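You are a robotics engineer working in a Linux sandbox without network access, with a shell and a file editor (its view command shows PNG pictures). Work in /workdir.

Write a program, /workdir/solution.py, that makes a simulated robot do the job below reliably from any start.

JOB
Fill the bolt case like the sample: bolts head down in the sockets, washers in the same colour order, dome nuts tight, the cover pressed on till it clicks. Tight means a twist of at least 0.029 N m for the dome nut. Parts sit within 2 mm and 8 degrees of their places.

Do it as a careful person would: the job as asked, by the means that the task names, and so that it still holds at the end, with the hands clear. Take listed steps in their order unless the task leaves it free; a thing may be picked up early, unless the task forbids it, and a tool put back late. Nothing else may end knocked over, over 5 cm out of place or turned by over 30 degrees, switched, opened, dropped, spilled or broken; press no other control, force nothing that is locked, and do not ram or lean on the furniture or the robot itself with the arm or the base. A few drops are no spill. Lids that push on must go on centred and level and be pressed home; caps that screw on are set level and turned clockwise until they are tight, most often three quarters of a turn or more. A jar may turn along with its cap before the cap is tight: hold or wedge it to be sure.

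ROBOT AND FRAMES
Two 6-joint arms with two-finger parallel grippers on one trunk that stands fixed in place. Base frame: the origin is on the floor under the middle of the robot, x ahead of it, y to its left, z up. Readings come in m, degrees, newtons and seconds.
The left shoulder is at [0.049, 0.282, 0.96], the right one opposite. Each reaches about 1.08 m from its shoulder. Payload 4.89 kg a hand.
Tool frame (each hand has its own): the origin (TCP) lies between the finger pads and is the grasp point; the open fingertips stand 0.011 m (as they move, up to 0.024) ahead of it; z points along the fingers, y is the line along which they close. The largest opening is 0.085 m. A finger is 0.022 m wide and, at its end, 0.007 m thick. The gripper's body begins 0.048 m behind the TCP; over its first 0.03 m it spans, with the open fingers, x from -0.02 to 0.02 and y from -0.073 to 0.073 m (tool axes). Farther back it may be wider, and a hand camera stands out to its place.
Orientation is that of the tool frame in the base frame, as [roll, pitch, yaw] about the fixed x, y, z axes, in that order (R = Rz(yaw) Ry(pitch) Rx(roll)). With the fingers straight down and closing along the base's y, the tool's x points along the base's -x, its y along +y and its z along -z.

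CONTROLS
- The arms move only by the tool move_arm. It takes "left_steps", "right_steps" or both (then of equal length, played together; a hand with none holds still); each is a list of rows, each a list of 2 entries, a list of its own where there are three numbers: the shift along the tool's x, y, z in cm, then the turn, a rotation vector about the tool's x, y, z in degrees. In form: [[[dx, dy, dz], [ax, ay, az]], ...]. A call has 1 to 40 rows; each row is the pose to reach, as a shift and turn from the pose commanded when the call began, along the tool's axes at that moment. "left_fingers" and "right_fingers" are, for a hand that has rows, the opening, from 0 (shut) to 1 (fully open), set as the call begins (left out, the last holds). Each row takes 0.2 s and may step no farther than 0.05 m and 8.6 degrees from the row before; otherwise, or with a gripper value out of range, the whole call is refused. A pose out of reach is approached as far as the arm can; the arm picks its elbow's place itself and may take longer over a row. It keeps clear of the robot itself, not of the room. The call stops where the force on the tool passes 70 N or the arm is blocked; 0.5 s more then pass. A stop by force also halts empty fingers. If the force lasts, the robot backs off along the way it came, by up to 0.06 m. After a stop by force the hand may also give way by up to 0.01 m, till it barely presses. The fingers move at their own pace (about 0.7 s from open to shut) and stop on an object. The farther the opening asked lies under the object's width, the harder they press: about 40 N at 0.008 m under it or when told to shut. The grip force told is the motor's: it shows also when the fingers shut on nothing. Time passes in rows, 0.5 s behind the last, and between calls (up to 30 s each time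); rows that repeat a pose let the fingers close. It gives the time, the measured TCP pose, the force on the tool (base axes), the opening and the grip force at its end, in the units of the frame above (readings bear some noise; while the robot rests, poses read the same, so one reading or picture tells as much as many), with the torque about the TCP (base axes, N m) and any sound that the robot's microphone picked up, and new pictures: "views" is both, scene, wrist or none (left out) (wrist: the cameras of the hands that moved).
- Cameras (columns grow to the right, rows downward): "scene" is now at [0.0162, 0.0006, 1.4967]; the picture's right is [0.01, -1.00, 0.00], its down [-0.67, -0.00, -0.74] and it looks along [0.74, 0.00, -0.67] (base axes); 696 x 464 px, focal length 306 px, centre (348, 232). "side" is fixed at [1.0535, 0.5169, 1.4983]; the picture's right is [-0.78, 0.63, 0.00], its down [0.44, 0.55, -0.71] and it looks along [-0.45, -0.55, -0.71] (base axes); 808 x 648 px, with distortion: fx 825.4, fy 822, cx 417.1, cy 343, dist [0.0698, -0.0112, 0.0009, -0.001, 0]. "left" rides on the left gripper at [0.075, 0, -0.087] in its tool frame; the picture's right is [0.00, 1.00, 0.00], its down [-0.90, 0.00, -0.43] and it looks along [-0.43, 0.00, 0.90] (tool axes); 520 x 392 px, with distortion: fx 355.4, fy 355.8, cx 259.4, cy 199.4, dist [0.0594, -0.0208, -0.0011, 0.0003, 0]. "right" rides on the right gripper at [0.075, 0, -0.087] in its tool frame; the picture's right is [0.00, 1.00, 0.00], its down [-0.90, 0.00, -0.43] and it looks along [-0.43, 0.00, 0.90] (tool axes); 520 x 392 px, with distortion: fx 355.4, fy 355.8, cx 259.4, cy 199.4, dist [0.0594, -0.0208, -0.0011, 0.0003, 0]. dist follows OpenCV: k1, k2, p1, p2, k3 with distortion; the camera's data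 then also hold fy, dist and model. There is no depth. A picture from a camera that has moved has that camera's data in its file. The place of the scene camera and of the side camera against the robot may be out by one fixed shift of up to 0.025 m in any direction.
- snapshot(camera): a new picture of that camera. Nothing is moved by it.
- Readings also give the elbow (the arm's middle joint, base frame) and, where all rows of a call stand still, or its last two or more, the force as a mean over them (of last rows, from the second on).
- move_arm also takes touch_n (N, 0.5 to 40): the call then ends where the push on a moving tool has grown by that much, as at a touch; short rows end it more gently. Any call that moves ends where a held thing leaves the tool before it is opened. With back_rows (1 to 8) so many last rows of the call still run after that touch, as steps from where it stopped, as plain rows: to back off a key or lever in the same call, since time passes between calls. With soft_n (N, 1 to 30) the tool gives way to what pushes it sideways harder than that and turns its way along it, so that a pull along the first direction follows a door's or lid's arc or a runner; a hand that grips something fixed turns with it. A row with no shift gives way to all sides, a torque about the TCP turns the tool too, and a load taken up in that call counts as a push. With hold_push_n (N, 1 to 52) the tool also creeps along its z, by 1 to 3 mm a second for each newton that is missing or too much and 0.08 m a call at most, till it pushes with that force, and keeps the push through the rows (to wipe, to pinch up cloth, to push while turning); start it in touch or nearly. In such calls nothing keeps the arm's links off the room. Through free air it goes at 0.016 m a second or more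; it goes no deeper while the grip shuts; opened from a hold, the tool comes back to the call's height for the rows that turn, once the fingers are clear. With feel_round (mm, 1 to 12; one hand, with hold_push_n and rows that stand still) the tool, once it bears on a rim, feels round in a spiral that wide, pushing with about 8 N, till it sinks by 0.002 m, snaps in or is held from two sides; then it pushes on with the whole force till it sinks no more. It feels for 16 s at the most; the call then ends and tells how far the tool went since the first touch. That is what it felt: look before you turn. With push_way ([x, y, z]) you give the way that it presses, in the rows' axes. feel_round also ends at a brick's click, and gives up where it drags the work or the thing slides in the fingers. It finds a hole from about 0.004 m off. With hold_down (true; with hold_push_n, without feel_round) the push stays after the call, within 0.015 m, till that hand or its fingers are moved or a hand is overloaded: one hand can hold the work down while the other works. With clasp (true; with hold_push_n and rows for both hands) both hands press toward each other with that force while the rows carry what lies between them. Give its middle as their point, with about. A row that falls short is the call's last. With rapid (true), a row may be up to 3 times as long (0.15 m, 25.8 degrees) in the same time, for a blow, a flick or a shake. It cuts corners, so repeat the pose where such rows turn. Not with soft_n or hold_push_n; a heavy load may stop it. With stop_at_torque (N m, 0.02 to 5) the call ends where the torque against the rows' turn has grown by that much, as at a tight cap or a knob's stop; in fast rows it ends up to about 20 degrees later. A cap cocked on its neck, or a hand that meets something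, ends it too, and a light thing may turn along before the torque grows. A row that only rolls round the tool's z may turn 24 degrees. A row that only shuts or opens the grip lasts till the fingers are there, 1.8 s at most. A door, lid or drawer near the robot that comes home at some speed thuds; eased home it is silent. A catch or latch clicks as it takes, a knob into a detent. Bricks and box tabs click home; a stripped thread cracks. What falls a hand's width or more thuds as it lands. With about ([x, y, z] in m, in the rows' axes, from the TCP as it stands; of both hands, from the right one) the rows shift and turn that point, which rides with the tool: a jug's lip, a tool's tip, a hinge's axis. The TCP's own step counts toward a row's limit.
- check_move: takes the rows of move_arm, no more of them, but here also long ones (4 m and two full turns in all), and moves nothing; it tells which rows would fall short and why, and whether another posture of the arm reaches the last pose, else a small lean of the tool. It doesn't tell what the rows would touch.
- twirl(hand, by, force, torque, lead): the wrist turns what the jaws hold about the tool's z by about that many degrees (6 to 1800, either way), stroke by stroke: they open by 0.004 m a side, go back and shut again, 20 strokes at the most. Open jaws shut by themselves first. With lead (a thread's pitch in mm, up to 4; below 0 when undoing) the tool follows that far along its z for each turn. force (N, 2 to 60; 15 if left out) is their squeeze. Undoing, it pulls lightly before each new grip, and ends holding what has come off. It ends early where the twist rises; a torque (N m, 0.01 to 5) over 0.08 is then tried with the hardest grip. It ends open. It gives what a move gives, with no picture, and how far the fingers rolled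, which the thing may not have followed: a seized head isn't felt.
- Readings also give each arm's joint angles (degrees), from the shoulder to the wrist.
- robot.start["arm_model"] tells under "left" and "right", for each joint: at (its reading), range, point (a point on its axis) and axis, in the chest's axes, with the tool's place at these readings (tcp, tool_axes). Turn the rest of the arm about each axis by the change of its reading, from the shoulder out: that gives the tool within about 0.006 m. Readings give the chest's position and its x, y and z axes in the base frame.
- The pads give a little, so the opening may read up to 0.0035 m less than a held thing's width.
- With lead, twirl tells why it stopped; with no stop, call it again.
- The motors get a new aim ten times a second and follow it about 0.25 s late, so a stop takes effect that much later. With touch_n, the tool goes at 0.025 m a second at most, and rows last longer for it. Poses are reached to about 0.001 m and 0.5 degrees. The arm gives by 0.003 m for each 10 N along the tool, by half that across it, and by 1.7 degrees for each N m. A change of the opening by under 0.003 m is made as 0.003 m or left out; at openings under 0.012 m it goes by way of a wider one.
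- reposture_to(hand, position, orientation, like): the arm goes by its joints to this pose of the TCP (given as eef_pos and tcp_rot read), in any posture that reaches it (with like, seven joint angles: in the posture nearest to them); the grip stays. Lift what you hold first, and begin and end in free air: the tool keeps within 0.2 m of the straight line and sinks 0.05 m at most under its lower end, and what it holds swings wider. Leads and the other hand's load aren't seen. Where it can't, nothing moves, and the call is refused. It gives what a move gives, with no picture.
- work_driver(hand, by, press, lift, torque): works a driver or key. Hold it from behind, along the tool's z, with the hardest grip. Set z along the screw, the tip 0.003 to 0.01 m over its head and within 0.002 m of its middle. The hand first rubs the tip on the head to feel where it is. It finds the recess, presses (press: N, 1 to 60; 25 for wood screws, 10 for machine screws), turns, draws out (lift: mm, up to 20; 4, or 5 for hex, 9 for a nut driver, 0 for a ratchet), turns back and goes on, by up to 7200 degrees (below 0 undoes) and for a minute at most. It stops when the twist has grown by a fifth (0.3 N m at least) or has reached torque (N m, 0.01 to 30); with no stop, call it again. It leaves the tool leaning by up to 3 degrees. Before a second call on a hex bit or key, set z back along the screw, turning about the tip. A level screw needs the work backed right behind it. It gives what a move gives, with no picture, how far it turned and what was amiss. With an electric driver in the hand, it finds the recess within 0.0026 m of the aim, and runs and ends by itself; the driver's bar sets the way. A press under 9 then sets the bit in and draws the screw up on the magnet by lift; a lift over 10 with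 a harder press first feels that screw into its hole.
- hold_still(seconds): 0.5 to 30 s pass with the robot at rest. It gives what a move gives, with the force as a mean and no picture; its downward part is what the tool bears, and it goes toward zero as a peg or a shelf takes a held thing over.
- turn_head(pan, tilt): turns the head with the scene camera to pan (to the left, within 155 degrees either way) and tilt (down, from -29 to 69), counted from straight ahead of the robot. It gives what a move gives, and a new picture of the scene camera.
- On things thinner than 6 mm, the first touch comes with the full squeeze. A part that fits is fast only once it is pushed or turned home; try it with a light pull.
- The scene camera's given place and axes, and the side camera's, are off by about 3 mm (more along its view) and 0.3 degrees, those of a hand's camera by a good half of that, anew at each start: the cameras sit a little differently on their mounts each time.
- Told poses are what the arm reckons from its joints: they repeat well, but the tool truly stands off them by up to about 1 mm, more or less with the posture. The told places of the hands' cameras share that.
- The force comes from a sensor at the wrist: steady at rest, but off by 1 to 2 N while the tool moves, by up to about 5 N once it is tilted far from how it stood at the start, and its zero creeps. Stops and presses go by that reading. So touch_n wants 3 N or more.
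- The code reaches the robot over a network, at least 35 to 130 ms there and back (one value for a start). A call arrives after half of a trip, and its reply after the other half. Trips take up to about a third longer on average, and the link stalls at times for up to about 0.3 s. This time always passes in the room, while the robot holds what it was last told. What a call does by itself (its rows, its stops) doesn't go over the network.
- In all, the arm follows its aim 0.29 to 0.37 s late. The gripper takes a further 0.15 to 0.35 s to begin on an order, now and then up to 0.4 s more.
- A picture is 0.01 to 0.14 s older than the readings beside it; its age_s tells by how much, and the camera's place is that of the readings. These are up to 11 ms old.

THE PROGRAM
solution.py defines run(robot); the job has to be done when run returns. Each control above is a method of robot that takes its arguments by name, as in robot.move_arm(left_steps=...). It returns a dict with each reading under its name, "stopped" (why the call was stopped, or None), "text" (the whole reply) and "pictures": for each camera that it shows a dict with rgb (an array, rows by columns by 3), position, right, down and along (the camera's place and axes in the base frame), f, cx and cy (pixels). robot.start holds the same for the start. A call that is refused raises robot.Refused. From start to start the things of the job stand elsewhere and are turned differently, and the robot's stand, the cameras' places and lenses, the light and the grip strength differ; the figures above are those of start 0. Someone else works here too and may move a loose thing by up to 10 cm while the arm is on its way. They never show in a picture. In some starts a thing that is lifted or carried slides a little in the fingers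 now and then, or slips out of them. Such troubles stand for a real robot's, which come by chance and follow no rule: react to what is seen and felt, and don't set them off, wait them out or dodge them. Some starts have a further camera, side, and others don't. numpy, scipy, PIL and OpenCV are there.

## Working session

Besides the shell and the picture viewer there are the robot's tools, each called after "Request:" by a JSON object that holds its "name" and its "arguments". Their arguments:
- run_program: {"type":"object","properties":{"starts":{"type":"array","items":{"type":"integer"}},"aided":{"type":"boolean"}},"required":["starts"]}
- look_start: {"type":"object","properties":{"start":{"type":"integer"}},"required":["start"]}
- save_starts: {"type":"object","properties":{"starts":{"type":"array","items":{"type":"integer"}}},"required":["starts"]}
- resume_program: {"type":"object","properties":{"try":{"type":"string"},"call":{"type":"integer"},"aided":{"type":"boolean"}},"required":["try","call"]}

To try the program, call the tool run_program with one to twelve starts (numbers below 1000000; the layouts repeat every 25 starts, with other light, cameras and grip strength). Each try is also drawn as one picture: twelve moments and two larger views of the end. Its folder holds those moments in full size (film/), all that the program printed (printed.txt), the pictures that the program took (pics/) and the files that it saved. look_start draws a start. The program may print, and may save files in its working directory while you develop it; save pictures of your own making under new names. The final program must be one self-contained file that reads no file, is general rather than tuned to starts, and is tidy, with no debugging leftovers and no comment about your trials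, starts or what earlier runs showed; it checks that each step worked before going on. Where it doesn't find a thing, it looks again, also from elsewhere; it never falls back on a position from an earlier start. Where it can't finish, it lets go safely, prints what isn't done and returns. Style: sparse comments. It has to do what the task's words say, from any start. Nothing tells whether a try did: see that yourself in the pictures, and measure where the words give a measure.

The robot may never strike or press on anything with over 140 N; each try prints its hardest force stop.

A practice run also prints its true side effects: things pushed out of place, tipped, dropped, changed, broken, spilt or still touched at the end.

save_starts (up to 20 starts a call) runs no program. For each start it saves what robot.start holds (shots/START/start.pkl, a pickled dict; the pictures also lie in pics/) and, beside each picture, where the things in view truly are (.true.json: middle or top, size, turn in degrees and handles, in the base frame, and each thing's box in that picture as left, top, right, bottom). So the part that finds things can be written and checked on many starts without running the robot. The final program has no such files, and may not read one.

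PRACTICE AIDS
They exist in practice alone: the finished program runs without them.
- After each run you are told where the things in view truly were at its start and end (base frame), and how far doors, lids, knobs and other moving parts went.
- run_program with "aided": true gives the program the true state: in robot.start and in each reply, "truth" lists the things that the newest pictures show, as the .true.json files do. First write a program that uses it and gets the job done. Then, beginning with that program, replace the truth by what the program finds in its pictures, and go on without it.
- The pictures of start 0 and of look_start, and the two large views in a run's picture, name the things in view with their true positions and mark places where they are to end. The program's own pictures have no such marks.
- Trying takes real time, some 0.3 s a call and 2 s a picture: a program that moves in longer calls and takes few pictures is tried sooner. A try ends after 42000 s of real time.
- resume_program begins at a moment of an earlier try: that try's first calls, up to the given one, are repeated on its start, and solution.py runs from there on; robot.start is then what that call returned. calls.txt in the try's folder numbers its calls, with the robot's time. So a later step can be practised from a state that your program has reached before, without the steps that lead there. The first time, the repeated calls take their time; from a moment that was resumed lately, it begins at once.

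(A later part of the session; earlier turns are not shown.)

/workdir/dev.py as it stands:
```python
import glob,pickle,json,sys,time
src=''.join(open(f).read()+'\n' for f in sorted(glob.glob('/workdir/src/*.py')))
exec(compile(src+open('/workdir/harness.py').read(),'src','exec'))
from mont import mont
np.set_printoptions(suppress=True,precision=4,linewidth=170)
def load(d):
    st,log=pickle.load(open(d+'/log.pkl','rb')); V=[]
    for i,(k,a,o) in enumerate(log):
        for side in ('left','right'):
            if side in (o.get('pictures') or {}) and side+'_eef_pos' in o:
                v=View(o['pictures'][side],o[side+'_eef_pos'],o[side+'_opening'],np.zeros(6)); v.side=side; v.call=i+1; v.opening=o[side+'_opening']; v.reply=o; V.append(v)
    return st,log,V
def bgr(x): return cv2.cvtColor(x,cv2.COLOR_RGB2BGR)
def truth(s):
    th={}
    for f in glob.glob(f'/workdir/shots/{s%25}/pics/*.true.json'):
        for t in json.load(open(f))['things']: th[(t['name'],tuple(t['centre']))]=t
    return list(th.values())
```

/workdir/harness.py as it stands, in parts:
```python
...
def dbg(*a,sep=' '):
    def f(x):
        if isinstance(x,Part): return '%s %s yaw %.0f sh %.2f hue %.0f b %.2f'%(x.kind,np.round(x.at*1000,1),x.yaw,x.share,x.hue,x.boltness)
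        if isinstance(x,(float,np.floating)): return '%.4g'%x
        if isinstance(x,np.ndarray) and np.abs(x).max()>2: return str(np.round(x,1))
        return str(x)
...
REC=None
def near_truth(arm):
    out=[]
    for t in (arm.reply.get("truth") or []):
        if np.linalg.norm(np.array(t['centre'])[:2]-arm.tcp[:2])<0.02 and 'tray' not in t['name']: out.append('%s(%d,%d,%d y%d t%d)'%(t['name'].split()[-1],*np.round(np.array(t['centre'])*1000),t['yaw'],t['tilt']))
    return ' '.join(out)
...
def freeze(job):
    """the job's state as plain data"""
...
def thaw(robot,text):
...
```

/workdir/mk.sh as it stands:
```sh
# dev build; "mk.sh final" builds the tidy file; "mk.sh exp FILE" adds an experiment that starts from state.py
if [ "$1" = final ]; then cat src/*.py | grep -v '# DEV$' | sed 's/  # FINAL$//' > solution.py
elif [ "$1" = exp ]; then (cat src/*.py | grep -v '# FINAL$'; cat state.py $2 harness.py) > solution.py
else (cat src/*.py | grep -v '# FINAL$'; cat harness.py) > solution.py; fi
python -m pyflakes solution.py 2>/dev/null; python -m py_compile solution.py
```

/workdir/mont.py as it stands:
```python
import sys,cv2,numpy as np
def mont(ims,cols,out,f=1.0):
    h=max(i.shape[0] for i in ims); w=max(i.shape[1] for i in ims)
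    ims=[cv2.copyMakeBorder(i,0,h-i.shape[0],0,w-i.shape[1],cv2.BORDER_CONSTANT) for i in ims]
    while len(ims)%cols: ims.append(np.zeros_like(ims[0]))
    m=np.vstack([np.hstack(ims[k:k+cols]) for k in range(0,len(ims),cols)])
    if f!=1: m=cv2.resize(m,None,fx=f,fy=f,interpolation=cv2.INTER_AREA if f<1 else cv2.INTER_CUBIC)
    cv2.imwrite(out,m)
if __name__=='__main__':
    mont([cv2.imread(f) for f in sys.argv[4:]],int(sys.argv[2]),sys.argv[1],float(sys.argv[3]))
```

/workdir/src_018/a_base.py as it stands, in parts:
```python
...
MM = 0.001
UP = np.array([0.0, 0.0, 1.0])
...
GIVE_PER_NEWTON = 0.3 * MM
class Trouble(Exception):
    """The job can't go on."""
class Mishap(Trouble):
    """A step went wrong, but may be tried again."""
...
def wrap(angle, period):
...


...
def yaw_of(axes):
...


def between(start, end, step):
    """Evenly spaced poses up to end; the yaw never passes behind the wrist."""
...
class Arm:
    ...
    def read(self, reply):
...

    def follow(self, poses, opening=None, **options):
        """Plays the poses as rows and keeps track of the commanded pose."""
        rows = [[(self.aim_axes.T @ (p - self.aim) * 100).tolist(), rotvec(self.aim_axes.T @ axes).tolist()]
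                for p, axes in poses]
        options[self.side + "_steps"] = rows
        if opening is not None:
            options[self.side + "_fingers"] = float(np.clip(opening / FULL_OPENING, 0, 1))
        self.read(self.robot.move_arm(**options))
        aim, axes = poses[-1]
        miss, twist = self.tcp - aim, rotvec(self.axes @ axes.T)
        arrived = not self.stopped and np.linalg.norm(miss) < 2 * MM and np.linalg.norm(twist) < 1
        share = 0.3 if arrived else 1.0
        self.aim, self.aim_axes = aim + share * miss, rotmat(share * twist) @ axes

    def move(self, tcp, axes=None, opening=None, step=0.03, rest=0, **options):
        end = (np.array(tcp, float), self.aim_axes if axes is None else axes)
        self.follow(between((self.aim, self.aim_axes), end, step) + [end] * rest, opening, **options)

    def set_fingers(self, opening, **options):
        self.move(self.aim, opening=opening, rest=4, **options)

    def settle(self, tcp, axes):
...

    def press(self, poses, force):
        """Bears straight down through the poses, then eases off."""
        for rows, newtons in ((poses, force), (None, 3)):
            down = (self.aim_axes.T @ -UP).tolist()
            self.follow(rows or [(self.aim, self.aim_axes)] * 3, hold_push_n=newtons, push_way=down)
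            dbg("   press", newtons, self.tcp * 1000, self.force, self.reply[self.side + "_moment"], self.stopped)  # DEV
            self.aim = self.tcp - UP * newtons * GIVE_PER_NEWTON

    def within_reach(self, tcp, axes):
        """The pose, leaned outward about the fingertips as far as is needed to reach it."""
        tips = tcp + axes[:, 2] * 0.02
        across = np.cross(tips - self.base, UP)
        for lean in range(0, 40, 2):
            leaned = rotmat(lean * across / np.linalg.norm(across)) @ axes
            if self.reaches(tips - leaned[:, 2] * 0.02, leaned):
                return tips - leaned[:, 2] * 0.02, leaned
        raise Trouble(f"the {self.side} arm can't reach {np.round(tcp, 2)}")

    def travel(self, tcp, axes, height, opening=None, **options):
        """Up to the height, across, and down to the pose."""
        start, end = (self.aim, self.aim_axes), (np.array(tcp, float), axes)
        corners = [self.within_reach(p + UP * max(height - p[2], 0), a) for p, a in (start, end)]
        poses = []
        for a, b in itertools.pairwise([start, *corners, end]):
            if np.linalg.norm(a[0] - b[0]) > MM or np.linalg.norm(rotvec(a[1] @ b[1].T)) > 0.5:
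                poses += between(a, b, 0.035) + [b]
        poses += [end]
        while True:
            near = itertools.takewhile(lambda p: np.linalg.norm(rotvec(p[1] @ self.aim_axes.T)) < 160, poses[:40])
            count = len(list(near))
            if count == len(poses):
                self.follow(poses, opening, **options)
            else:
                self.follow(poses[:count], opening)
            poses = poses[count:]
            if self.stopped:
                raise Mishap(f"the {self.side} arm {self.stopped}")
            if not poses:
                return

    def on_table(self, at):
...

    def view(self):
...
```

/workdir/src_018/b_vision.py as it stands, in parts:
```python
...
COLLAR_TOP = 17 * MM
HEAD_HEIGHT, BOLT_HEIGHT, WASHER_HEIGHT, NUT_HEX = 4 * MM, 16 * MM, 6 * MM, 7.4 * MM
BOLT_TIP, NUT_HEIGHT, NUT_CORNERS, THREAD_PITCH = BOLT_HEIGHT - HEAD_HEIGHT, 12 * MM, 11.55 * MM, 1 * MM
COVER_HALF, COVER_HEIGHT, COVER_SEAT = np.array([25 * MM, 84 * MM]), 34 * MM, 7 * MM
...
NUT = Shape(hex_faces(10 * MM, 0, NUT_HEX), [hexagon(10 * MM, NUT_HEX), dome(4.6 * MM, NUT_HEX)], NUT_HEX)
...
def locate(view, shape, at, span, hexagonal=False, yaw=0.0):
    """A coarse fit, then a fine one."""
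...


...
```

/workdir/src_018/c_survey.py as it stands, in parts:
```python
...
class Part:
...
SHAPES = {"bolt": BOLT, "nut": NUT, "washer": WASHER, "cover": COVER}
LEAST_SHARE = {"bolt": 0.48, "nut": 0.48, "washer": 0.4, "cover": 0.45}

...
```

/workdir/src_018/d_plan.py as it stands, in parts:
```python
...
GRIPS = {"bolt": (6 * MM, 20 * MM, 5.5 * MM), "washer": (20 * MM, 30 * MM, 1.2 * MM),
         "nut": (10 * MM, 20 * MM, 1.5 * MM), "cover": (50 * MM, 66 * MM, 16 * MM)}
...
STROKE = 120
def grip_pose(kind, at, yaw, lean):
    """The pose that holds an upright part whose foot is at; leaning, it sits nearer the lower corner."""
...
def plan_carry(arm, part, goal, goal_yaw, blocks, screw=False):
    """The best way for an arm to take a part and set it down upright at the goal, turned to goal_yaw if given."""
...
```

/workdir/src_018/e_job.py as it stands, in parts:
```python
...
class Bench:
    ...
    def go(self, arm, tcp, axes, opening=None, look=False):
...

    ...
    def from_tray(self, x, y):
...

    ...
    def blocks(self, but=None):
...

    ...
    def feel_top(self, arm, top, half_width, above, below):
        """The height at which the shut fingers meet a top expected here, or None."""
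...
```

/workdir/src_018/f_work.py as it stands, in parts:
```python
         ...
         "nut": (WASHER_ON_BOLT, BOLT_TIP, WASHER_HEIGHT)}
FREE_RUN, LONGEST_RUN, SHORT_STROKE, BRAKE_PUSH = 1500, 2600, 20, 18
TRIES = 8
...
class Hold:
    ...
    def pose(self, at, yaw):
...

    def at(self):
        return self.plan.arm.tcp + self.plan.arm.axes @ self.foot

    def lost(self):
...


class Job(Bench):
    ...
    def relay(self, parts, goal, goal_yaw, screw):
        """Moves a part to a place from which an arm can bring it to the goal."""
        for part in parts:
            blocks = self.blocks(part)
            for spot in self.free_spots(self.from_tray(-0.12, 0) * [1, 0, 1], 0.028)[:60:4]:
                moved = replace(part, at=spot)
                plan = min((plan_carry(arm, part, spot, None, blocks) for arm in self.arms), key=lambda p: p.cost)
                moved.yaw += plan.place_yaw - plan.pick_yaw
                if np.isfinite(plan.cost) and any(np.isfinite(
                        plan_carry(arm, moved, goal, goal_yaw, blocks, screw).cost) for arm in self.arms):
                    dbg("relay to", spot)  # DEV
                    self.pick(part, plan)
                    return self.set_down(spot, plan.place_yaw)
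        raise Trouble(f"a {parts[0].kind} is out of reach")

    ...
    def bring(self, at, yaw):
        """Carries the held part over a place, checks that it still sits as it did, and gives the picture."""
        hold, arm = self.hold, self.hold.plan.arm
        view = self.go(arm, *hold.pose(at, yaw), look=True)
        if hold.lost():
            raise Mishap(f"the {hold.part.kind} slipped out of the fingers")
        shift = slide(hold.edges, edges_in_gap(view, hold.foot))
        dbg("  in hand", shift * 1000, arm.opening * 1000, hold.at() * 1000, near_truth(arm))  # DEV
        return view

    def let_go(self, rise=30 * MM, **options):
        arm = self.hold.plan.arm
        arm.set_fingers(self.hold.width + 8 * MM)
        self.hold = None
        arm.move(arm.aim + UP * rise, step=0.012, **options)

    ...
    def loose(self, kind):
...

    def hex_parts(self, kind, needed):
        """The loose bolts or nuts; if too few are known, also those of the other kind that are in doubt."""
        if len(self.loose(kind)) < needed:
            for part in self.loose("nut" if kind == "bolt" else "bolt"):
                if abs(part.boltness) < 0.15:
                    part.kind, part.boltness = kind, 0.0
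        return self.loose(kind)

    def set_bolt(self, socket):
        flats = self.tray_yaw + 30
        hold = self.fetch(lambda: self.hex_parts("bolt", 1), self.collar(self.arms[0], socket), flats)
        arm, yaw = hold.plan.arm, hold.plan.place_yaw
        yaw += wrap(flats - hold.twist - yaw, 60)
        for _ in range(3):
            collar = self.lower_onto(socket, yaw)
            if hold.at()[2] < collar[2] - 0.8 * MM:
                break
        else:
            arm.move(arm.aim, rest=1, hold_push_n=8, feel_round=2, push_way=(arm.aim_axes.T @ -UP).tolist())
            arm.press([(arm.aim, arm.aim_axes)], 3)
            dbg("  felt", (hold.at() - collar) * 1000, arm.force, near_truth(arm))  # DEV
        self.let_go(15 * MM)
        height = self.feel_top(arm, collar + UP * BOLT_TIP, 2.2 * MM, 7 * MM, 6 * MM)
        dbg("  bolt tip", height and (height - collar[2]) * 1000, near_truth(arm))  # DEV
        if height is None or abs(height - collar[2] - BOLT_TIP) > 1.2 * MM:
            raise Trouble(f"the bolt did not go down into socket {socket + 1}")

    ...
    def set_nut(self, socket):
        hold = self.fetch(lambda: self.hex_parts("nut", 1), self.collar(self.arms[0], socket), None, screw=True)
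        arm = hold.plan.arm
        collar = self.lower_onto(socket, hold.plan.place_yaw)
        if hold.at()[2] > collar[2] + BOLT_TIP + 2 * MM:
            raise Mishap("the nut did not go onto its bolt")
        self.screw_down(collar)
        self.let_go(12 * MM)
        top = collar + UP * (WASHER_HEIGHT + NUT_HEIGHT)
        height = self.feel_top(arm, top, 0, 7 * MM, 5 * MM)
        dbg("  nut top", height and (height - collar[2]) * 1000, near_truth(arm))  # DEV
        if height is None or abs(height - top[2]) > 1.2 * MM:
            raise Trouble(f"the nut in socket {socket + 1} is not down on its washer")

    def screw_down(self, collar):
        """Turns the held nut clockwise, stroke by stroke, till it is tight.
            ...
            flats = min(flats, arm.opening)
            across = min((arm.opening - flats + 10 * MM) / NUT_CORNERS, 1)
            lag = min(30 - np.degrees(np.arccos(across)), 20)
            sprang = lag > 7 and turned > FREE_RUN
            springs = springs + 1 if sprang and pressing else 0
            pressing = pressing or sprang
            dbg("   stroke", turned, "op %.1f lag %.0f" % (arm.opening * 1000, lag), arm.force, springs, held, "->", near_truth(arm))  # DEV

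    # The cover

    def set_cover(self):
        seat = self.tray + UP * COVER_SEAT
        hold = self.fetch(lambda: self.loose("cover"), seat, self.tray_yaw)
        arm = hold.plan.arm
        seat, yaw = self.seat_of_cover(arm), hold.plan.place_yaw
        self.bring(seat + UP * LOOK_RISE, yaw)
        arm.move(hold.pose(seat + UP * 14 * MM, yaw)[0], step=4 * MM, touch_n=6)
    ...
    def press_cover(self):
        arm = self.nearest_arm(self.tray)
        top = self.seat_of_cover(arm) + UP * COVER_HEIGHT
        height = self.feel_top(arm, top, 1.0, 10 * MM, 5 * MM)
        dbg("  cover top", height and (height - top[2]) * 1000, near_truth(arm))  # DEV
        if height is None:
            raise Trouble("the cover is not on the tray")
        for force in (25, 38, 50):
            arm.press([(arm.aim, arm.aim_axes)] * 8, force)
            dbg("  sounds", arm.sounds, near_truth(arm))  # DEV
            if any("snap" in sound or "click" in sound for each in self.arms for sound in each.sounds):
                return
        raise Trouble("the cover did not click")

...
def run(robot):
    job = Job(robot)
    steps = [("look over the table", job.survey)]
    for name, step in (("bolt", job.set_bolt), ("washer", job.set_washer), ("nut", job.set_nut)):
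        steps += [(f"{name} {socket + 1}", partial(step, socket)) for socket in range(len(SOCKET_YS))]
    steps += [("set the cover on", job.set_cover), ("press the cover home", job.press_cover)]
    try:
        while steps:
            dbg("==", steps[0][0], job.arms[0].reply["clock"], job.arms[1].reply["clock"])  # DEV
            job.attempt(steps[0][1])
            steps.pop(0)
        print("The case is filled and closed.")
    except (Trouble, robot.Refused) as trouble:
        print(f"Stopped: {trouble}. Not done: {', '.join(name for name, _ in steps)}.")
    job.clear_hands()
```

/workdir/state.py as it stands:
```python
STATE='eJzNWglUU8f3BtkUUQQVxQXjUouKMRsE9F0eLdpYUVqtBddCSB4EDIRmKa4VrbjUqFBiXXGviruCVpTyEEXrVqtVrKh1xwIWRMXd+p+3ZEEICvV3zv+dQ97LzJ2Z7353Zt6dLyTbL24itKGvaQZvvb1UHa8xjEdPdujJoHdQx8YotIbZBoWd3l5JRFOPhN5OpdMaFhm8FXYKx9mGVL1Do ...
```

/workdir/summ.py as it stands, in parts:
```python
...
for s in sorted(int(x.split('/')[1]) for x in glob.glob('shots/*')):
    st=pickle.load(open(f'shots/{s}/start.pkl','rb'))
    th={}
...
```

```bash
cd /workdir; cat runs/020_start11/debug.txt | cut -c1-200
```

```text
[0] begin 30.14 6.66 phi   0.0 rel  90.0 nut   60.0 at [899. -11. 830.] t2 [899.9 -11.7 817.1]
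[1]     [ 0.3 -0.4  6.8] [ 0.6 -2.  -0.9] 10
[2] 0 12 0 phi   1.0 rel 331.0 nut  -60.0 at [900. -11. 831.] t2 -> phi   1.0 rel 331.0 nut  -60.0 at [899. -12. 830.] t0 seen spring -0.6 share 0.39
[3]    back phi   1.0 rel 331.0 nut  -60.0 at [899. -12. 830.] t0 [-0.2 -0.2  7.5]
[4]     [ 0.3 -0.5  6.3] [-0.3 -1.4 -0.7] 10
[5] 1 16 0 phi   1.0 rel 211.0 nut  180.0 at [900. -11. 830.] t2 -> phi   1.0 rel 211.0 nut  180.0 at [899. -12. 830.] t0 seen spring -0.5 share 0.41
[6]    back phi   1.0 rel 211.0 nut  180.0 at [899. -12. 830.] t0 [-0.8 -0.2  5.6]
[7]     [ 0.5 -0.8  5.6] [ 0.9 -3.  -0.7] 10
[8] 2 24.5 0 phi  14.0 rel 104.0 nut   60.0 at [900. -11. 830.] t2 -> phi   3.0 rel 104.0 nut   71.0 at [899. -12. 829.] t0 seen spring 10.5 share 0.37
[9]    back phi   3.0 rel 104.0 nut   71.0 at [899. -12. 829.] t0 [-0.7 -0.1  6.2]
[10]     [ 0.7 -0.5  6. ] [ 2.2 -4.  -0.8] 10
[11] 3 24.5 0 phi -12.0 rel  77.0 nut  -61.0 at [900. -11. 830.] t3 -> phi  -3.0 rel  78.0 nut  -69.0 at [900. -12. 829.] t0 seen spring -11.4 share 0.40
[12]    back phi  -3.0 rel  78.0 nut  -69.0 at [900. -12. 829.] t0 [-0.8  0.1  5.9]
[13]     [ 0.7 -0.3  6.4] [ 1.1 -3.7 -0.3] 10
[14] 4 24.5 0 phi -15.0 rel  75.0 nut  180.0 at [900. -12. 830.] t3 -> phi  -3.0 rel  76.0 nut  169.0 at [900. -12. 829.] t0 seen spring -11.6 share 0.43
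[15]    back phi  -3.0 rel  76.0 nut  169.0 at [900. -12. 829.] t0 [-1.1  0.7  5.8]
[16]     [0.5 0.  5.8] [ 1.7 -2.7  0. ] 10
[17] 5 24.5 0 phi -13.0 rel  76.0 nut   59.0 at [900. -11. 830.] t3 -> phi  -3.0 rel  77.0 nut   50.0 at [900. -12. 829.] t0 seen spring -11.8 share 0.41
[18]    back phi  -3.0 rel  77.0 nut   50.0 at [900. -12. 829.] t0 [-0.5  0.4  6.9]
[19]     [0.1 0.5 5. ] [ 0.2 -0.8  4.5] 10
[21] 6 24.5 4 phi -21.0 rel  69.0 nut  -60.0 at [900. -12. 829.] t0 -> phi  -2.0 rel  70.0 nut  -78.0 at [900. -12. 829.] t0 seen spring -18.4 share 0.39
[22]    back phi  -4.0 rel  70.0 nut  -76.0 at [900. -12. 829.] t0 [-0.4 -0.7  3. ]
[23]     [0.3 0.5 4.7] [ 1.5 -0.8  4. ] 10
[25] 7 24.5 4 phi -20.0 rel  70.0 nut  180.0 at [900. -12. 829.] t1 -> phi  -2.0 rel  70.0 nut  162.0 at [900. -12. 829.] t0 seen spring -18.5 share 0.28
[26]    back phi  -3.0 rel  70.0 nut  163.0 at [900. -12. 829.] t0 [-0.5  0.4  6.1]
[26] real time 136.8
```

```bash
cd /workdir && cat > exp2.py <<'E'
def rel(arm):
    T={t['name'].split()[-1]:t for t in arm.reply['truth'] if np.linalg.norm(np.array(t['centre'])[:2]-arm.tcp[:2])<0.019}
    b,n=T['bolt'],T['nut']
    return 'phi %5.1f rel %5.1f nut %6.1f at %s t%.0f'%(wrap(30-b['yaw'],60),(n['yaw']-b['yaw'])%360,n['yaw'],np.array(n['centre'])*1000,n['tilt'])
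def run(robot):
    job=thaw(robot,STATE); hold=job.hold; arm=hold.plan.arm
    collar=arm.on_table(arm.tcp+arm.axes@hold.foot)+UP*COLLAR_TOP
    first=yaw=yaw_of(arm.aim_axes); height=hold.at()[2]-collar[2]
    dbg('begin',yaw,height*1000,rel(arm),collar*1000)
    def arc(a,b,h,step=24.5):
        n=max(1,int(np.ceil(abs(a-b)/step))); return [hold.pose(collar+UP*h,y) for y in np.linspace(a,b,n+1)[1:]]
    def here(n): return [(arm.aim,arm.aim_axes)]*n
    def bear(f,n=3):
        arm.follow(here(n),hold_push_n=f,push_way=(arm.aim_axes.T@-UP).tolist()); arm.aim=arm.tcp-UP*f*GIVE_PER_NEWTON
    for k,(by,push) in enumerate([(120,0),(120,0),(79,18),(79,18),(79,18),(79,18),(79,18),(101,18),(101,18),(79,25),(79,25)]):
        if not push:
            arm.follow(here(3)+arc(yaw,yaw-by,height),opening=0,rapid=True)
        else:
            arm.set_fingers(0); op=arm.opening
            bear(push,5); f0=arm.force; h0=hold.at()[2]-collar[2]
            sunk=(arm.aim+arm.aim_axes@hold.foot-collar)[2]
            arm.follow(arc(yaw,yaw-by,sunk),rapid=True)
            dbg('   op',op*1000,f0,h0*1000,sunk*1000,'end',arm.force,(hold.at()-collar)*1000)
            bear(3)
        yaw-=by
        a=rel(arm); dbg('   ',(hold.at()-collar)*1000,arm.force,arm.opening*1000)
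        height=max(height-by/360*MM,WASHER_HEIGHT)
        arm.set_fingers(20*MM,views='wrist')
        fit=locate(arm.view(),NUT,collar+UP*WASHER_HEIGHT,2*MM,True); spring=wrap(fit.yaw-yaw-30,60)
        dbg(k,by,push,a,'->',rel(arm),'seen spring %.1f share %.2f'%(spring,fit.share))
        back=first-20+wrap(yaw+(spring if push else 0)-first+20,60)
        arm.follow(arc(yaw,back,height),rapid=True); yaw=back
        dbg('   back',yaw,(hold.at()-collar)*1000)
E
sh mk.sh exp exp2.py
```

```text
(no output)
```

Request:
{"name": "resume_program", "arguments": {"try": "018_start11", "call": 202, "aided": true}}

```text
start 11: the program crashed; ended at 524 s after 1 calls; force stops 0; side effects: sets nut0 is still touched; picture: runs/021_start11/film.png
truly, at the start (base frame, m): short plate bolt middle [0.887, 0.308, 0.808], turned -84.0 degrees; blue trim washer middle [0.9, 0.197, 0.803], turned -72.0 degrees; short plate bolt middle [0.939, 0.197, 0.808], turned -108.0 degrees; red trim washer middle [0.777, 0.232, 0.803], turned -128.0 degrees; short plate bolt middle [0.873, 0.276, 0.808], turned -9.0 degrees; purple trim washer middle [0.803, 0.16, 0.803], turned 71.0 degrees; short plate bolt middle [0.817, 0.202, 0.808], turned 31.0 degrees; green trim washer middle [0.836, 0.247, 0.803], turned 61.0 degrees; dome nut middle [0.783, -0.172, 0.806], turned 14.0 degrees; dome nut middle [0.967, -0.112, 0.806], turned -152.0 degrees; dome nut middle [0.861, 0.211, 0.806], turned 173.0 degrees; dome nut middle [0.9, -0.13, 0.806], turned 24.0 degrees; clear case cover middle [0.811, 0.045, 0.817], turned -90.0 degrees
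truly, at the end (base frame, m): short plate bolt middle [0.899, 0.064, 0.821], turned -91.0 degrees; blue trim washer middle [0.9, 0.103, 0.82], turned -72.0 degrees; short plate bolt middle [0.9, 0.102, 0.821], turned -90.0 degrees; red trim washer middle [0.899, 0.065, 0.82], turned -144.0 degrees; purple trim washer middle [0.9, 0.027, 0.82], turned 131.0 degrees; short plate bolt middle [0.9, 0.026, 0.821], turned 30.0 degrees; green trim washer middle [0.9, -0.011, 0.821], turned 55.0 degrees; dome nut middle [0.9, -0.011, 0.83], turned -60.0 degrees; dome nut middle [0.967, -0.112, 0.806], turned -152.0 degrees; dome nut middle [0.861, 0.211, 0.806], turned 173.0 degrees; dome nut middle [0.9, -0.13, 0.806], turned 24.0 degrees; clear case cover middle [0.811, 0.045, 0.817], turned -90.0 degrees; bolt case tray middle [0.9, 0.045, 0.81], turned -90.0 degrees; finished sample middle [0.995, 0.045, 0.834], turned -90.0 degrees; packing slip middle [1.085, 0.005, 0.8], turned -87.0 degrees; parcel scale tare button middle [1.069, 0.125, 0.819], slid to -0.0 (shut 0.0, open 0.002)
truly, parts that move: parcel scale tare button slides from 0 (shut) to 2 (open) mm: -0 at the start, -0 to -0 on the way, -0 at the end
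Traceback (most recent call last):
  File "solution.py", line 1388, in run
    try: _run(r)
         ~~~~^^^
  File "solution.py", line 1346, in run
    a=rel(arm); dbg('   ',(hold.at()-collar)*1000,arm.force,arm.opening*1000)
  File "solution.py", line 1323, in rel
    b,n=T['bolt'],T['nut']
        ~^^^^^^^^
KeyError: 'bolt'
```

```bash
cd /workdir; cat runs/021_start11/debug.txt | cut -c1-200
```

```text
[0] begin 30.14 6.66 phi   0.0 rel  90.0 nut   60.0 at [899. -11. 830.] t2 [899.9 -11.7 817.1]
[1] Traceback (most recent call last):
  File "solution.py", line 1388, in run
    try: _run(r)
         ~~~~^^^
  File "solution.py", line 1346, in run
    a=rel(arm); dbg('   ',(hold.at()-collar)*1000,arm.force,arm.opening*1000)
  File "solution.py", line 1323, in rel
    b,n=T['bolt'],T['nut']
        ~^^^^^^^^
KeyError: 'bolt'

[1] real time 7.194
```

```bash
cd /workdir && sed -i "s/    b,n=T\['bolt'\],T\['nut'\]/    if 'bolt' not in T or 'nut' not in T: return str({k:t['yaw'] for k,t in T.items()})\n    b,n=T['bolt'],T['nut']/" exp2.py && sh mk.sh exp exp2.py
```

```text
(no output)
```

Request:
{"name": "resume_program", "arguments": {"try": "018_start11", "call": 202, "aided": true}}

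```text
start 11: the program ran to its end; ended at 634 s after 60 calls; force stops 0; side effects: none; picture: runs/022_start11/film.png
truly, at the start (base frame, m): short plate bolt middle [0.887, 0.308, 0.808], turned -84.0 degrees; blue trim washer middle [0.9, 0.197, 0.803], turned -72.0 degrees; short plate bolt middle [0.939, 0.197, 0.808], turned -108.0 degrees; red trim washer middle [0.777, 0.232, 0.803], turned -128.0 degrees; short plate bolt middle [0.873, 0.276, 0.808], turned -9.0 degrees; purple trim washer middle [0.803, 0.16, 0.803], turned 71.0 degrees; short plate bolt middle [0.817, 0.202, 0.808], turned 31.0 degrees; green trim washer middle [0.836, 0.247, 0.803], turned 61.0 degrees; dome nut middle [0.783, -0.172, 0.806], turned 14.0 degrees; dome nut middle [0.967, -0.112, 0.806], turned -152.0 degrees; dome nut middle [0.861, 0.211, 0.806], turned 173.0 degrees; dome nut middle [0.9, -0.13, 0.806], turned 24.0 degrees; clear case cover middle [0.811, 0.045, 0.817], turned -90.0 degrees
truly, at the end (base frame, m): short plate bolt middle [0.9, 0.064, 0.821], turned -91.0 degrees; blue trim washer middle [0.901, 0.102, 0.82], turned -72.0 degrees; short plate bolt middle [0.9, 0.102, 0.821], turned -90.0 degrees; red trim washer middle [0.9, 0.065, 0.82], turned -143.0 degrees; purple trim washer middle [0.901, 0.026, 0.82], turned 131.0 degrees; short plate bolt middle [0.9, 0.026, 0.821], turned 30.0 degrees; green trim washer middle [0.9, -0.013, 0.82], turned -137.0 degrees; dome nut middle [0.9, -0.012, 0.829], turned -176.0 degrees; dome nut middle [0.967, -0.112, 0.806], turned -152.0 degrees; dome nut middle [0.861, 0.211, 0.806], turned 173.0 degrees; dome nut middle [0.9, -0.13, 0.806], turned 24.0 degrees; clear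 case cover middle [0.811, 0.045, 0.817], turned -90.0 degrees; bolt case tray middle [0.9, 0.045, 0.81], turned -90.0 degrees; finished sample middle [0.995, 0.045, 0.834], turned -90.0 degrees; packing slip middle [1.085, 0.005, 0.8], turned -87.0 degrees; parcel scale tare button middle [1.069, 0.125, 0.819], slid to -0.0 (shut 0.0, open 0.002)
truly, parts that move: parcel scale tare button slides from 0 (shut) to 2 (open) mm: -0 at the start, -0 to -0 on the way, -0 at the end
```

```bash
cd /workdir; cat runs/022_start11/debug.txt | cut -c1-200
```

```text
[0] begin 30.14 6.66 phi   0.0 rel  90.0 nut   60.0 at [899. -11. 830.] t2 [899.9 -11.7 817.1]
[1]     [ 0.3 -0.5  6.8] [-0.4 -2.6 -0.2] 10
[2] 0 120 0 {'washer': 55.0, 'nut': -60.0} -> {'washer': 55.0, 'nut': -60.0} seen spring -0.2 share 0.41
[3]    back 30.14 [-0.1 -0.   5.9]
[4]     [ 0.3 -0.7  6.7] [ 2.7 -3.1  0.1] 10
[5] 1 120 0 {'washer': 44.0, 'nut': 180.0} -> {'washer': 50.0, 'nut': -179.0} seen spring -0.9 share 0.40
[6]    back 30.14 [-0.3  0.2  6.2]
[9]    op 10 [ 0.3 -0.3 18.6] 4.695 -0.7336 end [-1.2 -4.5 19.5] [ 0.5 -0.7  5.2]
[10]     [ 0.3 -0.4  5.2] [ 0.7 -2.5  3.7] 10
[11] 2 79 18 {'washer': 47.0, 'nut': 102.0} -> {'washer': 47.0, 'nut': 102.0} seen spring 4.3 share 0.38
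[12]    back 15.42 [-1.3  1.1  4.2]
[15]    op 10 [-5.1 -2.8 16.7] 4.847 -0.5707 end [-4.1 -2.5 18.8] [0.4 0.7 5. ]
[16]     [0.4 0.6 4.9] [-0.6 -2.6  4.8] 10
[17] 3 79 18 {'washer': 23.0, 'nut': 27.0} -> {'washer': 43.0, 'nut': 46.0} seen spring 21.0 share 0.38
[18]    back 17.45 [0.2 1.5 4.2]
[21]    op 10 [-2.  -2.7 17.9] 5.08 -0.3437 end [-3.  -4.5 18.4] [ 0.5 -0.   4.9]
[22]     [ 0.4 -0.   4.9] [-0.2 -4.8  4.9] 10
[23] 4 79 18 {'washer': -21.0, 'nut': -30.0} -> {'washer': -19.0, 'nut': -28.0} seen spring 6.8 share 0.42
[24]    back 5.28 [-0.8  2.   4.2]
[27]    op 10 [-3.1 -2.1 17.8] 4.973 -0.4546 end [-4.6 -2.2 19.7] [0.4 0.5 4.8]
[28]     [0.4 0.6 4.8] [-0.1 -4.9  4.3] 10
[29] 5 79 18 {'washer': -86.0, 'nut': -102.0} -> {'washer': -78.0, 'nut': -93.0} seen spring 11.7 share 0.40
[30]    back -2.025 [-0.4  2.   3.9]
[33]    op 10 [-6.  -2.  18.4] 5.094 -0.33 end [-4.2 -2.4 20.1] [0.6 1.4 4.6]
[34]     [0.6 1.2 4.7] [-1.  -2.9  4.7] 10
[35] 6 79 18 {'washer': -150.0, 'nut': -168.0} -> {'washer': -138.0, 'nut': -156.0} seen spring 15.8 share 0.38
[36]    back -5.24 [-0.3  0.4  3.9]
[39]    op 10 [-3.8 -0.2 16.7] 4.86 -0.5626 end [ 0.2 -3.7 19.4] [0.4 0.8 4.6]
[40]     [0.  0.9 4.7] [ 3.3 -4.1  2.8] 10
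[41] 7 101 18 {'washer': 130.0, 'nut': 111.0} -> {'washer': 109.0, 'nut': 92.0} seen spring -13.2 share 0.38
[42]    back 0.5446 [-0.9  0.7  4.9]
[45]    op 10 [-2.6 -2.5 17.4] 4.747 -0.6631 end [ 2.1 -1.7 18.7] [0.5 1.  4.8]
[46]     [0.2 1.  4.9] [ 5.  -4.1  3.2] 10
[47] 8 101 18 {'washer': 10.0, 'nut': -8.0} -> {'washer': -11.0, 'nut': -29.0} seen spring -19.4 share 0.33
[48]    back 0.1486 [-0.9  0.5  3.9]
[51]    op 10 [-4.7  0.1 23.4] 4.56 -2.971 end [-5.1  1.2 25.2] [0.7 1.3 4.2]
[52]     [0.6 1.1 4.2] [0.8 0.4 5.4] 10
[53] 9 79 25 {'washer': -87.0, 'nut': -108.0} -> {'washer': -78.0, 'nut': -99.0} seen spring 9.9 share 0.40
[54]    back -8.931 [-0.8 -0.4  4.8]
[57]    op 10 [-4.7  2.4 25.2] 4.587 -2.942 end [-1.9  1.2 26.4] [0.9 0.6 4.2]
[58]     [0.8 0.6 4.2] [0.5 0.7 3.9] 10
[59] 10 79 25 {'washer': -136.0, 'nut': -176.0} -> {'washer': -137.0, 'nut': -176.0} seen spring 3.2 share 0.40
[60]    back 35.25 [-1.  -0.5  4.4]
[60] real time 355.5
```

```bash
cd /workdir && grep -n '^\[39[12]\]' runs/018_start11/debug.txt | cut -c1-150; python - <<'E'
from dev import *
st,log,V=load('runs/018_start11')
ims=[bgr(v.rgb) for v in V if v.call in (391,392,7,8)]
mont(ims,2,'v/a.png',1.3)
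E
```

```text
240:[391]   look nut [856.4 205.8 800.1] yaw 19 sh 0.10 hue 0 b -0.01
241:[392]       blob nut [791.4  60.4 800.1] yaw 48 sh 0.24 hue 0 b -0.09
242:[392]       blob nut [791.6  76.7 800.1] yaw 50 sh 0.23 hue 0 b -0.09
243:[392]       blob nut [791.8 123.7 800.1] yaw 3 sh 0.34 hue 0 b -0.01
244:[392]       blob bolt [807.5 209.4 800.1] yaw 51 sh 0.80 hue 0 b 0.01
245:[392]       blob nut [813.  123.6 800.1] yaw 1 sh 0.27 hue 0 b -0.09
246:[392]       blob nut [839.4  70.6 800.1] yaw 47 sh 0.28 hue 0 b -0.02
247:[392]       blob bolt [838.1 115.  800.1] yaw 3 sh 0.34 hue 0 b 0.00
248:[392]       blob nut [1108.5  298.   800.1] yaw -10 sh 0.34 hue 0 b -0.06
249:[392] MISHAP the nut was not where it had been
250:[392] relay to [ 0.7705 -0.0658  0.8003]
251:[392] pick nut [ 899.3 -130.   800.3] yaw 17 sh 0.69 hue 0 b -0.72 right 2.14 0 -12.92 15
```

View /workdir/v/a.png

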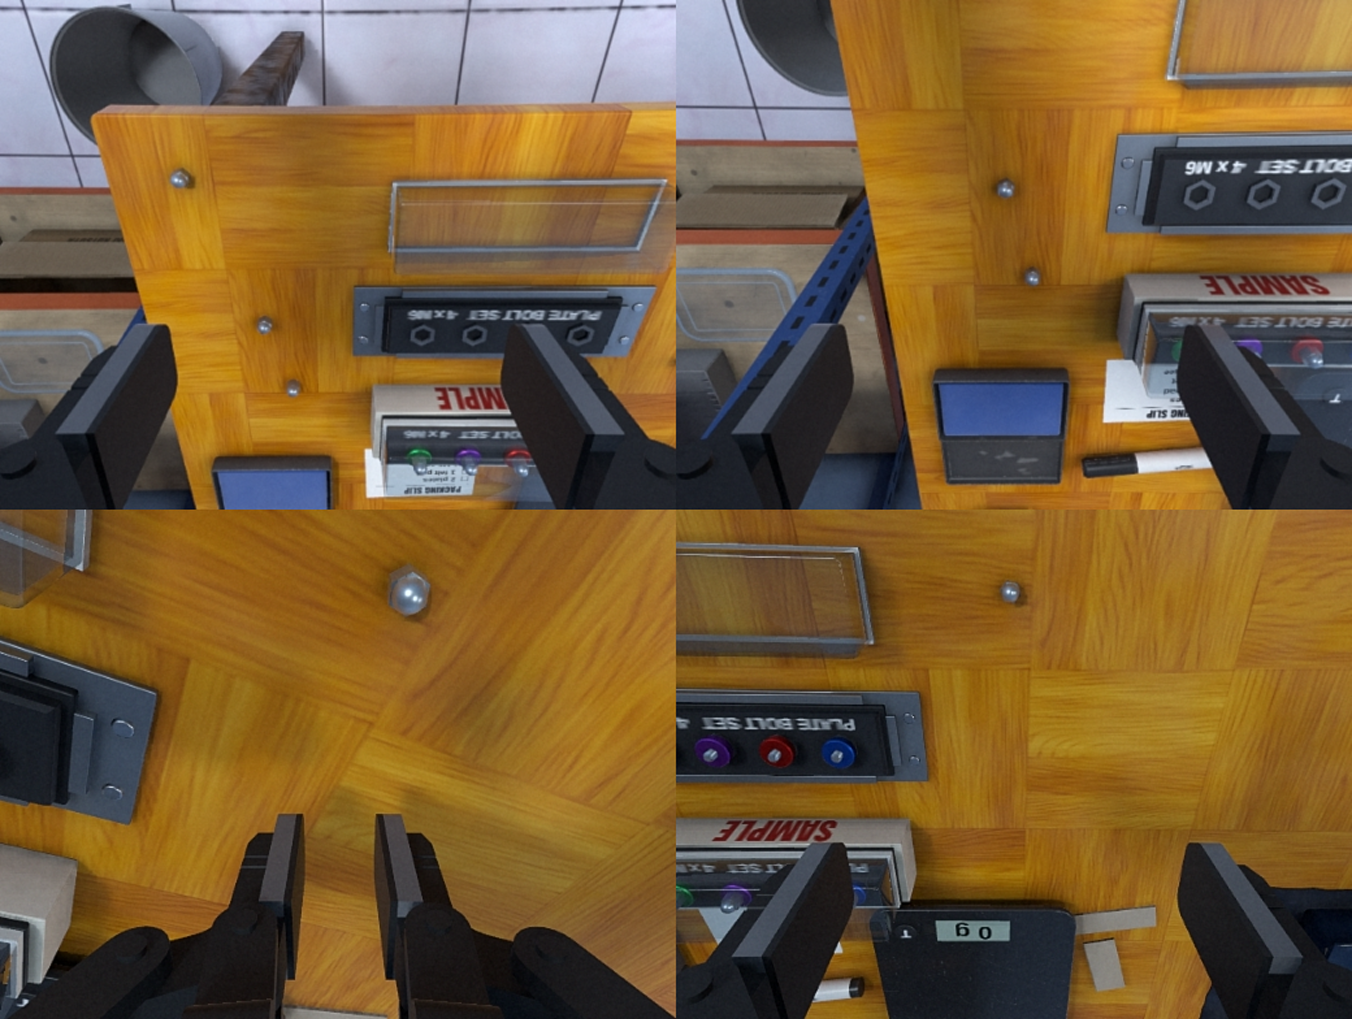

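```bash
cd /workdir && python - <<'E'
p='src/a_base.py'; s=open(p).read()
a=s.index('    def press(self, poses, force):'); b=s.index('    def within_reach')
s=s[:a]+'''    def bear_down(self, force, rows=5):
        """Pushes straight down; the commanded pose then lies under the tool by the arm's give."""
        self.follow([self.stay()] * rows, hold_push_n=force, push_way=(self.aim_axes.T @ -UP).tolist())
        dbg("   press", force, self.tcp * 1000, self.force, self.stopped)  # DEV
        self.aim = self.tcp - UP * force * GIVE_PER_NEWTON

'''+s[b:]
s=s.replace('''    def follow(self, poses''','''    def stay(self):
        return self.aim, self.aim_axes

    def follow(self, poses''')
s=s.replace("between((self.aim, self.aim_axes), end, step)","between(self.stay(), end, step)")
s=s.replace("start, end = (self.aim, self.aim_axes), (np","start, end = self.stay(), (np")
s=s.replace('''        self.move(self.aim, opening=opening, rest=4, **options)
''','''        self.follow([self.stay()] * 5, opening, **options)

    def release(self, opening, **options):
        """Opens the fingers; freed of its load, the tool shows where it is commanded to be."""
        self.set_fingers(opening, **options)
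        self.aim, self.aim_axes = self.tcp, self.axes
''')
open(p,'w').write(s)

p='src/c_survey.py'; s=open(p).read()
s=s.replace('LEAST_SHARE = {"bolt": 0.48, "nut": 0.48,','LEAST_SHARE = {"bolt": 0.52, "nut": 0.52,')
open(p,'w').write(s)

p='src/f_work.py'; s=open(p).read()
s=s.replace("FREE_RUN, LONGEST_RUN, SHORT_STROKE, BRAKE_PUSH = 1500, 2600, 20, 18","FREE_STROKES, TIGHT_STROKE, BRAKE_PUSH = 14, 79, 18")
s=s.replace('''        raise Trouble(f"a {parts[0].kind} is out of reach")''','''        self.parts = [part for part in self.parts if part not in parts]
        raise Mishap(f"a {parts[0].kind} is out of reach")''')
s=s.replace('''        dbg("  in hand", shift * 1000, arm.opening * 1000, hold.at() * 1000, near_truth(arm))  # DEV
''','''        dbg("  in hand", shift * 1000, arm.opening * 1000, hold.at() * 1000, near_truth(arm))  # DEV
        if abs(shift) > 0.5 * MM:
            raise Mishap(f"the {hold.part.kind} slid in the fingers")
''')
s=s.replace("        arm.set_fingers(self.hold.width + 8 * MM)\n","        arm.release(self.hold.width + 8 * MM)\n")
a=s.index('    def hex_parts'); b=s.index('    def set_bolt')
s=s[:a]+'''    def hex_parts(self, kind):
        """The loose bolts or nuts; failing those, any that were not clearly seen to be of the other kind."""
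        if not self.loose(kind):
            for part in self.loose("nut" if kind == "bolt" else "bolt"):
                if abs(part.boltness) < 1:
                    part.kind, part.boltness = kind, 0.0
        return self.loose(kind)

'''+s[b:]
s=s.replace('self.hex_parts("bolt", 1)','self.hex_parts("bolt")').replace('self.hex_parts("nut", 1)','self.hex_parts("nut")')
s=s.replace("            arm.press([(arm.aim, arm.aim_axes)], 3)\n","            arm.bear_down(3)\n")
s=s.replace("abs(height - collar[2] - BOLT_TIP) > 1.2 * MM","abs(height - collar[2] - BOLT_TIP) > 1.8 * MM")
a=s.index('        self.screw_down(collar)'); b=s.index('    # The cover')
s=s[:a]+'''        self.run_down(collar)
        self.tighten(collar)
        self.let_go(12 * MM)
        top = collar + UP * (WASHER_HEIGHT + NUT_HEIGHT)
        height = self.feel_top(arm, top, 0, 7 * MM, 5 * MM)
        dbg("  nut top", height and (height - collar[2]) * 1000, near_truth(arm))  # DEV
        if height is None or abs(height - top[2]) > 1.8 * MM:
            raise Trouble(f"the nut in socket {socket + 1} is not down on its washer")

    def run_down(self, collar):
        """Turns the held nut clockwise, stroke by stroke, till it is nearly on its washer."""
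        hold, arm = self.hold, self.hold.plan.arm
        start, wide = hold.plan.place_yaw, GRIPS["nut"][1]
        tcp, axes = grip_pose("nut", np.zeros(3), 0, hold.plan.lean)
        for stroke in range(FREE_STROKES):
            foot = collar + UP * (BOLT_TIP - MM - (stroke + 0.5) * STROKE / 360 * THREAD_PITCH)
            arm.follow([hold.pose(foot, start)] * 4 + hold.arc(foot, start, start - STROKE), 0, rapid=True)
            dbg("   stroke", stroke, arm.opening * 1000, arm.force, (hold.at() - foot) * 1000, near_truth(arm))  # DEV
            if hold.lost():
                raise Mishap("the nut came off its bolt")
            hold.foot = -axes.T @ tcp
            arm.follow([arm.stay()] * 4 + hold.arc(foot, start - STROKE, start), wide, rapid=True)

    def tighten(self, collar):
        """Turns the nut on, with a push, till its bolt turns with it.

        The twist is too small for the wrist to feel. But a nut that is down takes the bolt's head along against
        the socket's walls, and is seen to spring round when let go. Quick strokes under a push brake the head
        with more than the twist asked for.
        """
        hold, arm = self.hold, self.hold.plan.arm
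        seat = collar + UP * WASHER_HEIGHT
        yaw, middle, springs = hold.plan.place_yaw, hold.plan.place_yaw - 20, 0
        for _ in range(16):
            arm.set_fingers(0)
            if hold.lost():
                raise Mishap("the nut came off its bolt")
            arm.bear_down(BRAKE_PUSH)
            sunk = np.append(seat[:2], (arm.aim + arm.aim_axes @ hold.foot)[2])
            arm.follow(hold.arc(sunk, yaw, yaw - TIGHT_STROKE), rapid=True)
            held = arm.force, (hold.at() - seat) * 1000  # DEV
            arm.bear_down(3, rows=3)
            arm.release(GRIPS["nut"][1], views="wrist")
            yaw -= TIGHT_STROKE
            spring = wrap(locate(arm.view(), NUT, seat, 2 * MM, hexagonal=True).yaw - 30 - yaw, 60)
            springs += abs(spring) > 9
            dbg("   tight", spring, springs, *held, near_truth(arm))  # DEV
            if springs == 3:
                return
            back = middle + wrap(yaw + spring - middle, 60)
            arm.follow(hold.arc(seat + UP * 0.7 * MM, yaw, back), rapid=True)
            yaw = back
        raise Trouble("a nut does not get tight")

'''+s[b:]
s=s.replace('''    def at(self):''','''    def arc(self, at, start, end):
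        """Poses that turn the part where it stands."""
        return [self.pose(at, yaw) for yaw in np.linspace(start, end, int(abs(end - start) / 24.5) + 2)[1:]]

    def at(self):''')
s=s.replace("            arm.press([(arm.aim, arm.aim_axes)] * 8, force)\n","            arm.bear_down(force, rows=8)\n            arm.bear_down(3)\n")
s=s.replace('''            dbg("==", steps[0][0], job.arms[0].reply["clock"], job.arms[1].reply["clock"])  # DEV
''','''            step_mark(job, steps)  # DEV
''')
s=s.replace("    job = Job(robot)\n","    job = Job(robot)  # FINAL\n    job, skip = dev_job(robot)  # DEV\n")
s=s.replace("    try:\n        while steps:","    steps = steps[skip:]  # DEV\n    try:\n        while steps:")
open(p,'w').write(s)
s=open('harness.py').read()
s+='''
STATES={}
def step_mark(job,steps):
    dbg("==",steps[0][0],max(a.reply["clock"] for a in job.arms))
    if REC:
        import base64,zlib
        STATES[REC.n]=(15-len(steps),base64.b64encode(zlib.compress(freeze(job))).decode())
        _pk.dump(STATES,open('states.pkl','wb'))
def dev_job(robot):
    if 'STATE' in globals(): return thaw(robot,STATE),SKIP
    return Job(robot),0
'''
s=s.replace("""out.append('%s(%d,%d,%d y%d t%d)'%(t['name'].split()[-1],""","""out.append('%s(%d,%d,%d y%d t%d)'%(t['name'].split()[-1][:4],""")
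open('harness.py','w').write(s)
open('st.py','w').write('''"""st.py rundir call: state.py from the step mark at that call"""
import sys,pickle
S=pickle.load(open(sys.argv[1]+'/states.pkl','rb')); k,t=S[int(sys.argv[2])]
open('state.py','w').write('STATE=%r\\nSKIP=%d\\n'%(t,k))
''')
E
sh mk.sh; grep -n "press(" src/*.py; cat > t4.py <<'E'
from dev import *
class R: 
    def __init__(s,st): s.start=st
for s in map(int,sys.argv[1:]):
    st=pickle.load(open(f'shots/{s}/start.pkl','rb'))
    job=Job(R(st)); T=truth(s)
    tray=[t['centre'][:2] for t in T if 'tray' in t['name']]+[np.array(t['centre'][:2])-[.095,0] for t in T if 'sample' in t['name']]
    if not tray: print(s,'no tray'); continue
    job.tray=np.array([*tray[0],.8]); job.tray_yaw=0; job.sample=job.from_tray(.095,0)
    for a in job.arms: a.table=.8
    for t in T:
        k=t['name'].split()[-1]
        if k in GRIPS: job.parts.append(Part(k,np.array([*t['centre'][:2],.8]),t['yaw']+(90 if k=='cover' else 0),1,hue=['gre','pur','red','blu'].index(t['name'][:3]) if k=='washer' else 0))
    out=[]; t0=time.time()
    for kind in ('bolt','washer','nut','cover'):
        for k in range(4 if kind!='cover' else 1):
            c=[p for p in job.parts if p.kind==kind and (kind!='washer' or p.hue==k)]
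            if not c: out.append('?'); continue
            goal=job.collar(job.arms[0],k) if kind!='cover' else job.tray+UP*COVER_SEAT
            gy={'bolt':30,'cover':0}.get(kind)
            plan,part=min([(plan_carry(a,p,goal,gy,job.blocks(p),kind=='nut'),p) for p in c for a in job.arms],key=lambda o:o[0].cost)
            out.append('%s%d'%(plan.arm.side[0],plan.lean) if np.isfinite(plan.cost) else 'RELAY'); job.parts.remove(part)
        out.append('|')
    print(s,job.tray[:2],' '.join(out),'%.1fs'%(time.time()-t0))
E
python t4.py $(seq 0 24)
```

```text
0 [ 0.8   -0.005] l0 r0 l0 l0 | l0 l0 l0 r0 | r0 r0 r0 r0 | l0 | 3.4s
1 [ 0.8   -0.105] r0 r0 l0 l0 | r0 l5 r0 l5 | r0 r0 r0 r0 | r0 | 3.3s
2 [ 0.8   -0.005] r0 r0 l0 l0 | l0 l0 r0 l0 | r0 l0 r0 r0 | r0 | 3.1s
3 no tray
4 no tray
5 no tray
6 no tray
7 [ 0.8   -0.005] r0 l0 l0 l0 | l0 r0 l0 l0 | r0 l0 r0 r0 | l0 | 3.4s
8 no tray
9 [0.8   0.045] l0 l0 l0 r5 | l0 l0 l0 l0 | l0 l0 l0 l0 | r0 | 3.8s
10 [0.8   0.045] l0 l0 l0 r5 | l0 l0 l0 l0 | l0 r0 r0 l5 | l0 | 3.7s
11 no tray
12 [0.85  0.045] l0 l0 l0 l5 | l0 l0 l0 l10 | l0 l0 l0 l20 | l0 | 3.5s
13 [ 0.85  -0.105] r0 r0 l10 l5 | l20 l15 l10 r5 | r0 r0 r0 r0 | r5 | 3.2s
14 [ 0.75  -0.005] r0 l0 l0 l0 | l0 l0 l0 l0 | r0 l0 r0 l5 | l0 | 4.1s
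15 [ 0.75  -0.105] r0 l0 l0 l0 | r0 l0 r0 r0 | r0 r0 r0 l0 | l0 | 4.1s
16 [0.8   0.045] l0 l0 r5 l15 | l0 l0 l0 l0 | l0 r0 l0 r5 | r0 | 3.3s
17 no tray
18 no tray
19 [ 0.75  -0.055] r0 l0 r0 l0 | r0 l0 r0 l0 | r0 r0 r0 r0 | l0 | 3.8s
20 no tray
21 [0.9   0.045] r10 l10 l5 r20 | RELAY l10 l5 l5 | r20 l15 RELAY RELAY | l10 | 2.1s
22 [0.8   0.045] r0 r0 l0 l0 | l0 l0 l0 l0 | r0 l0 l0 l5 | r0 | 3.9s
23 [0.8   0.045] l0 l0 r0 l5 | l0 l0 l0 l0 | r0 r0 r0 r20 | r0 | 3.8s
24 no tray
```

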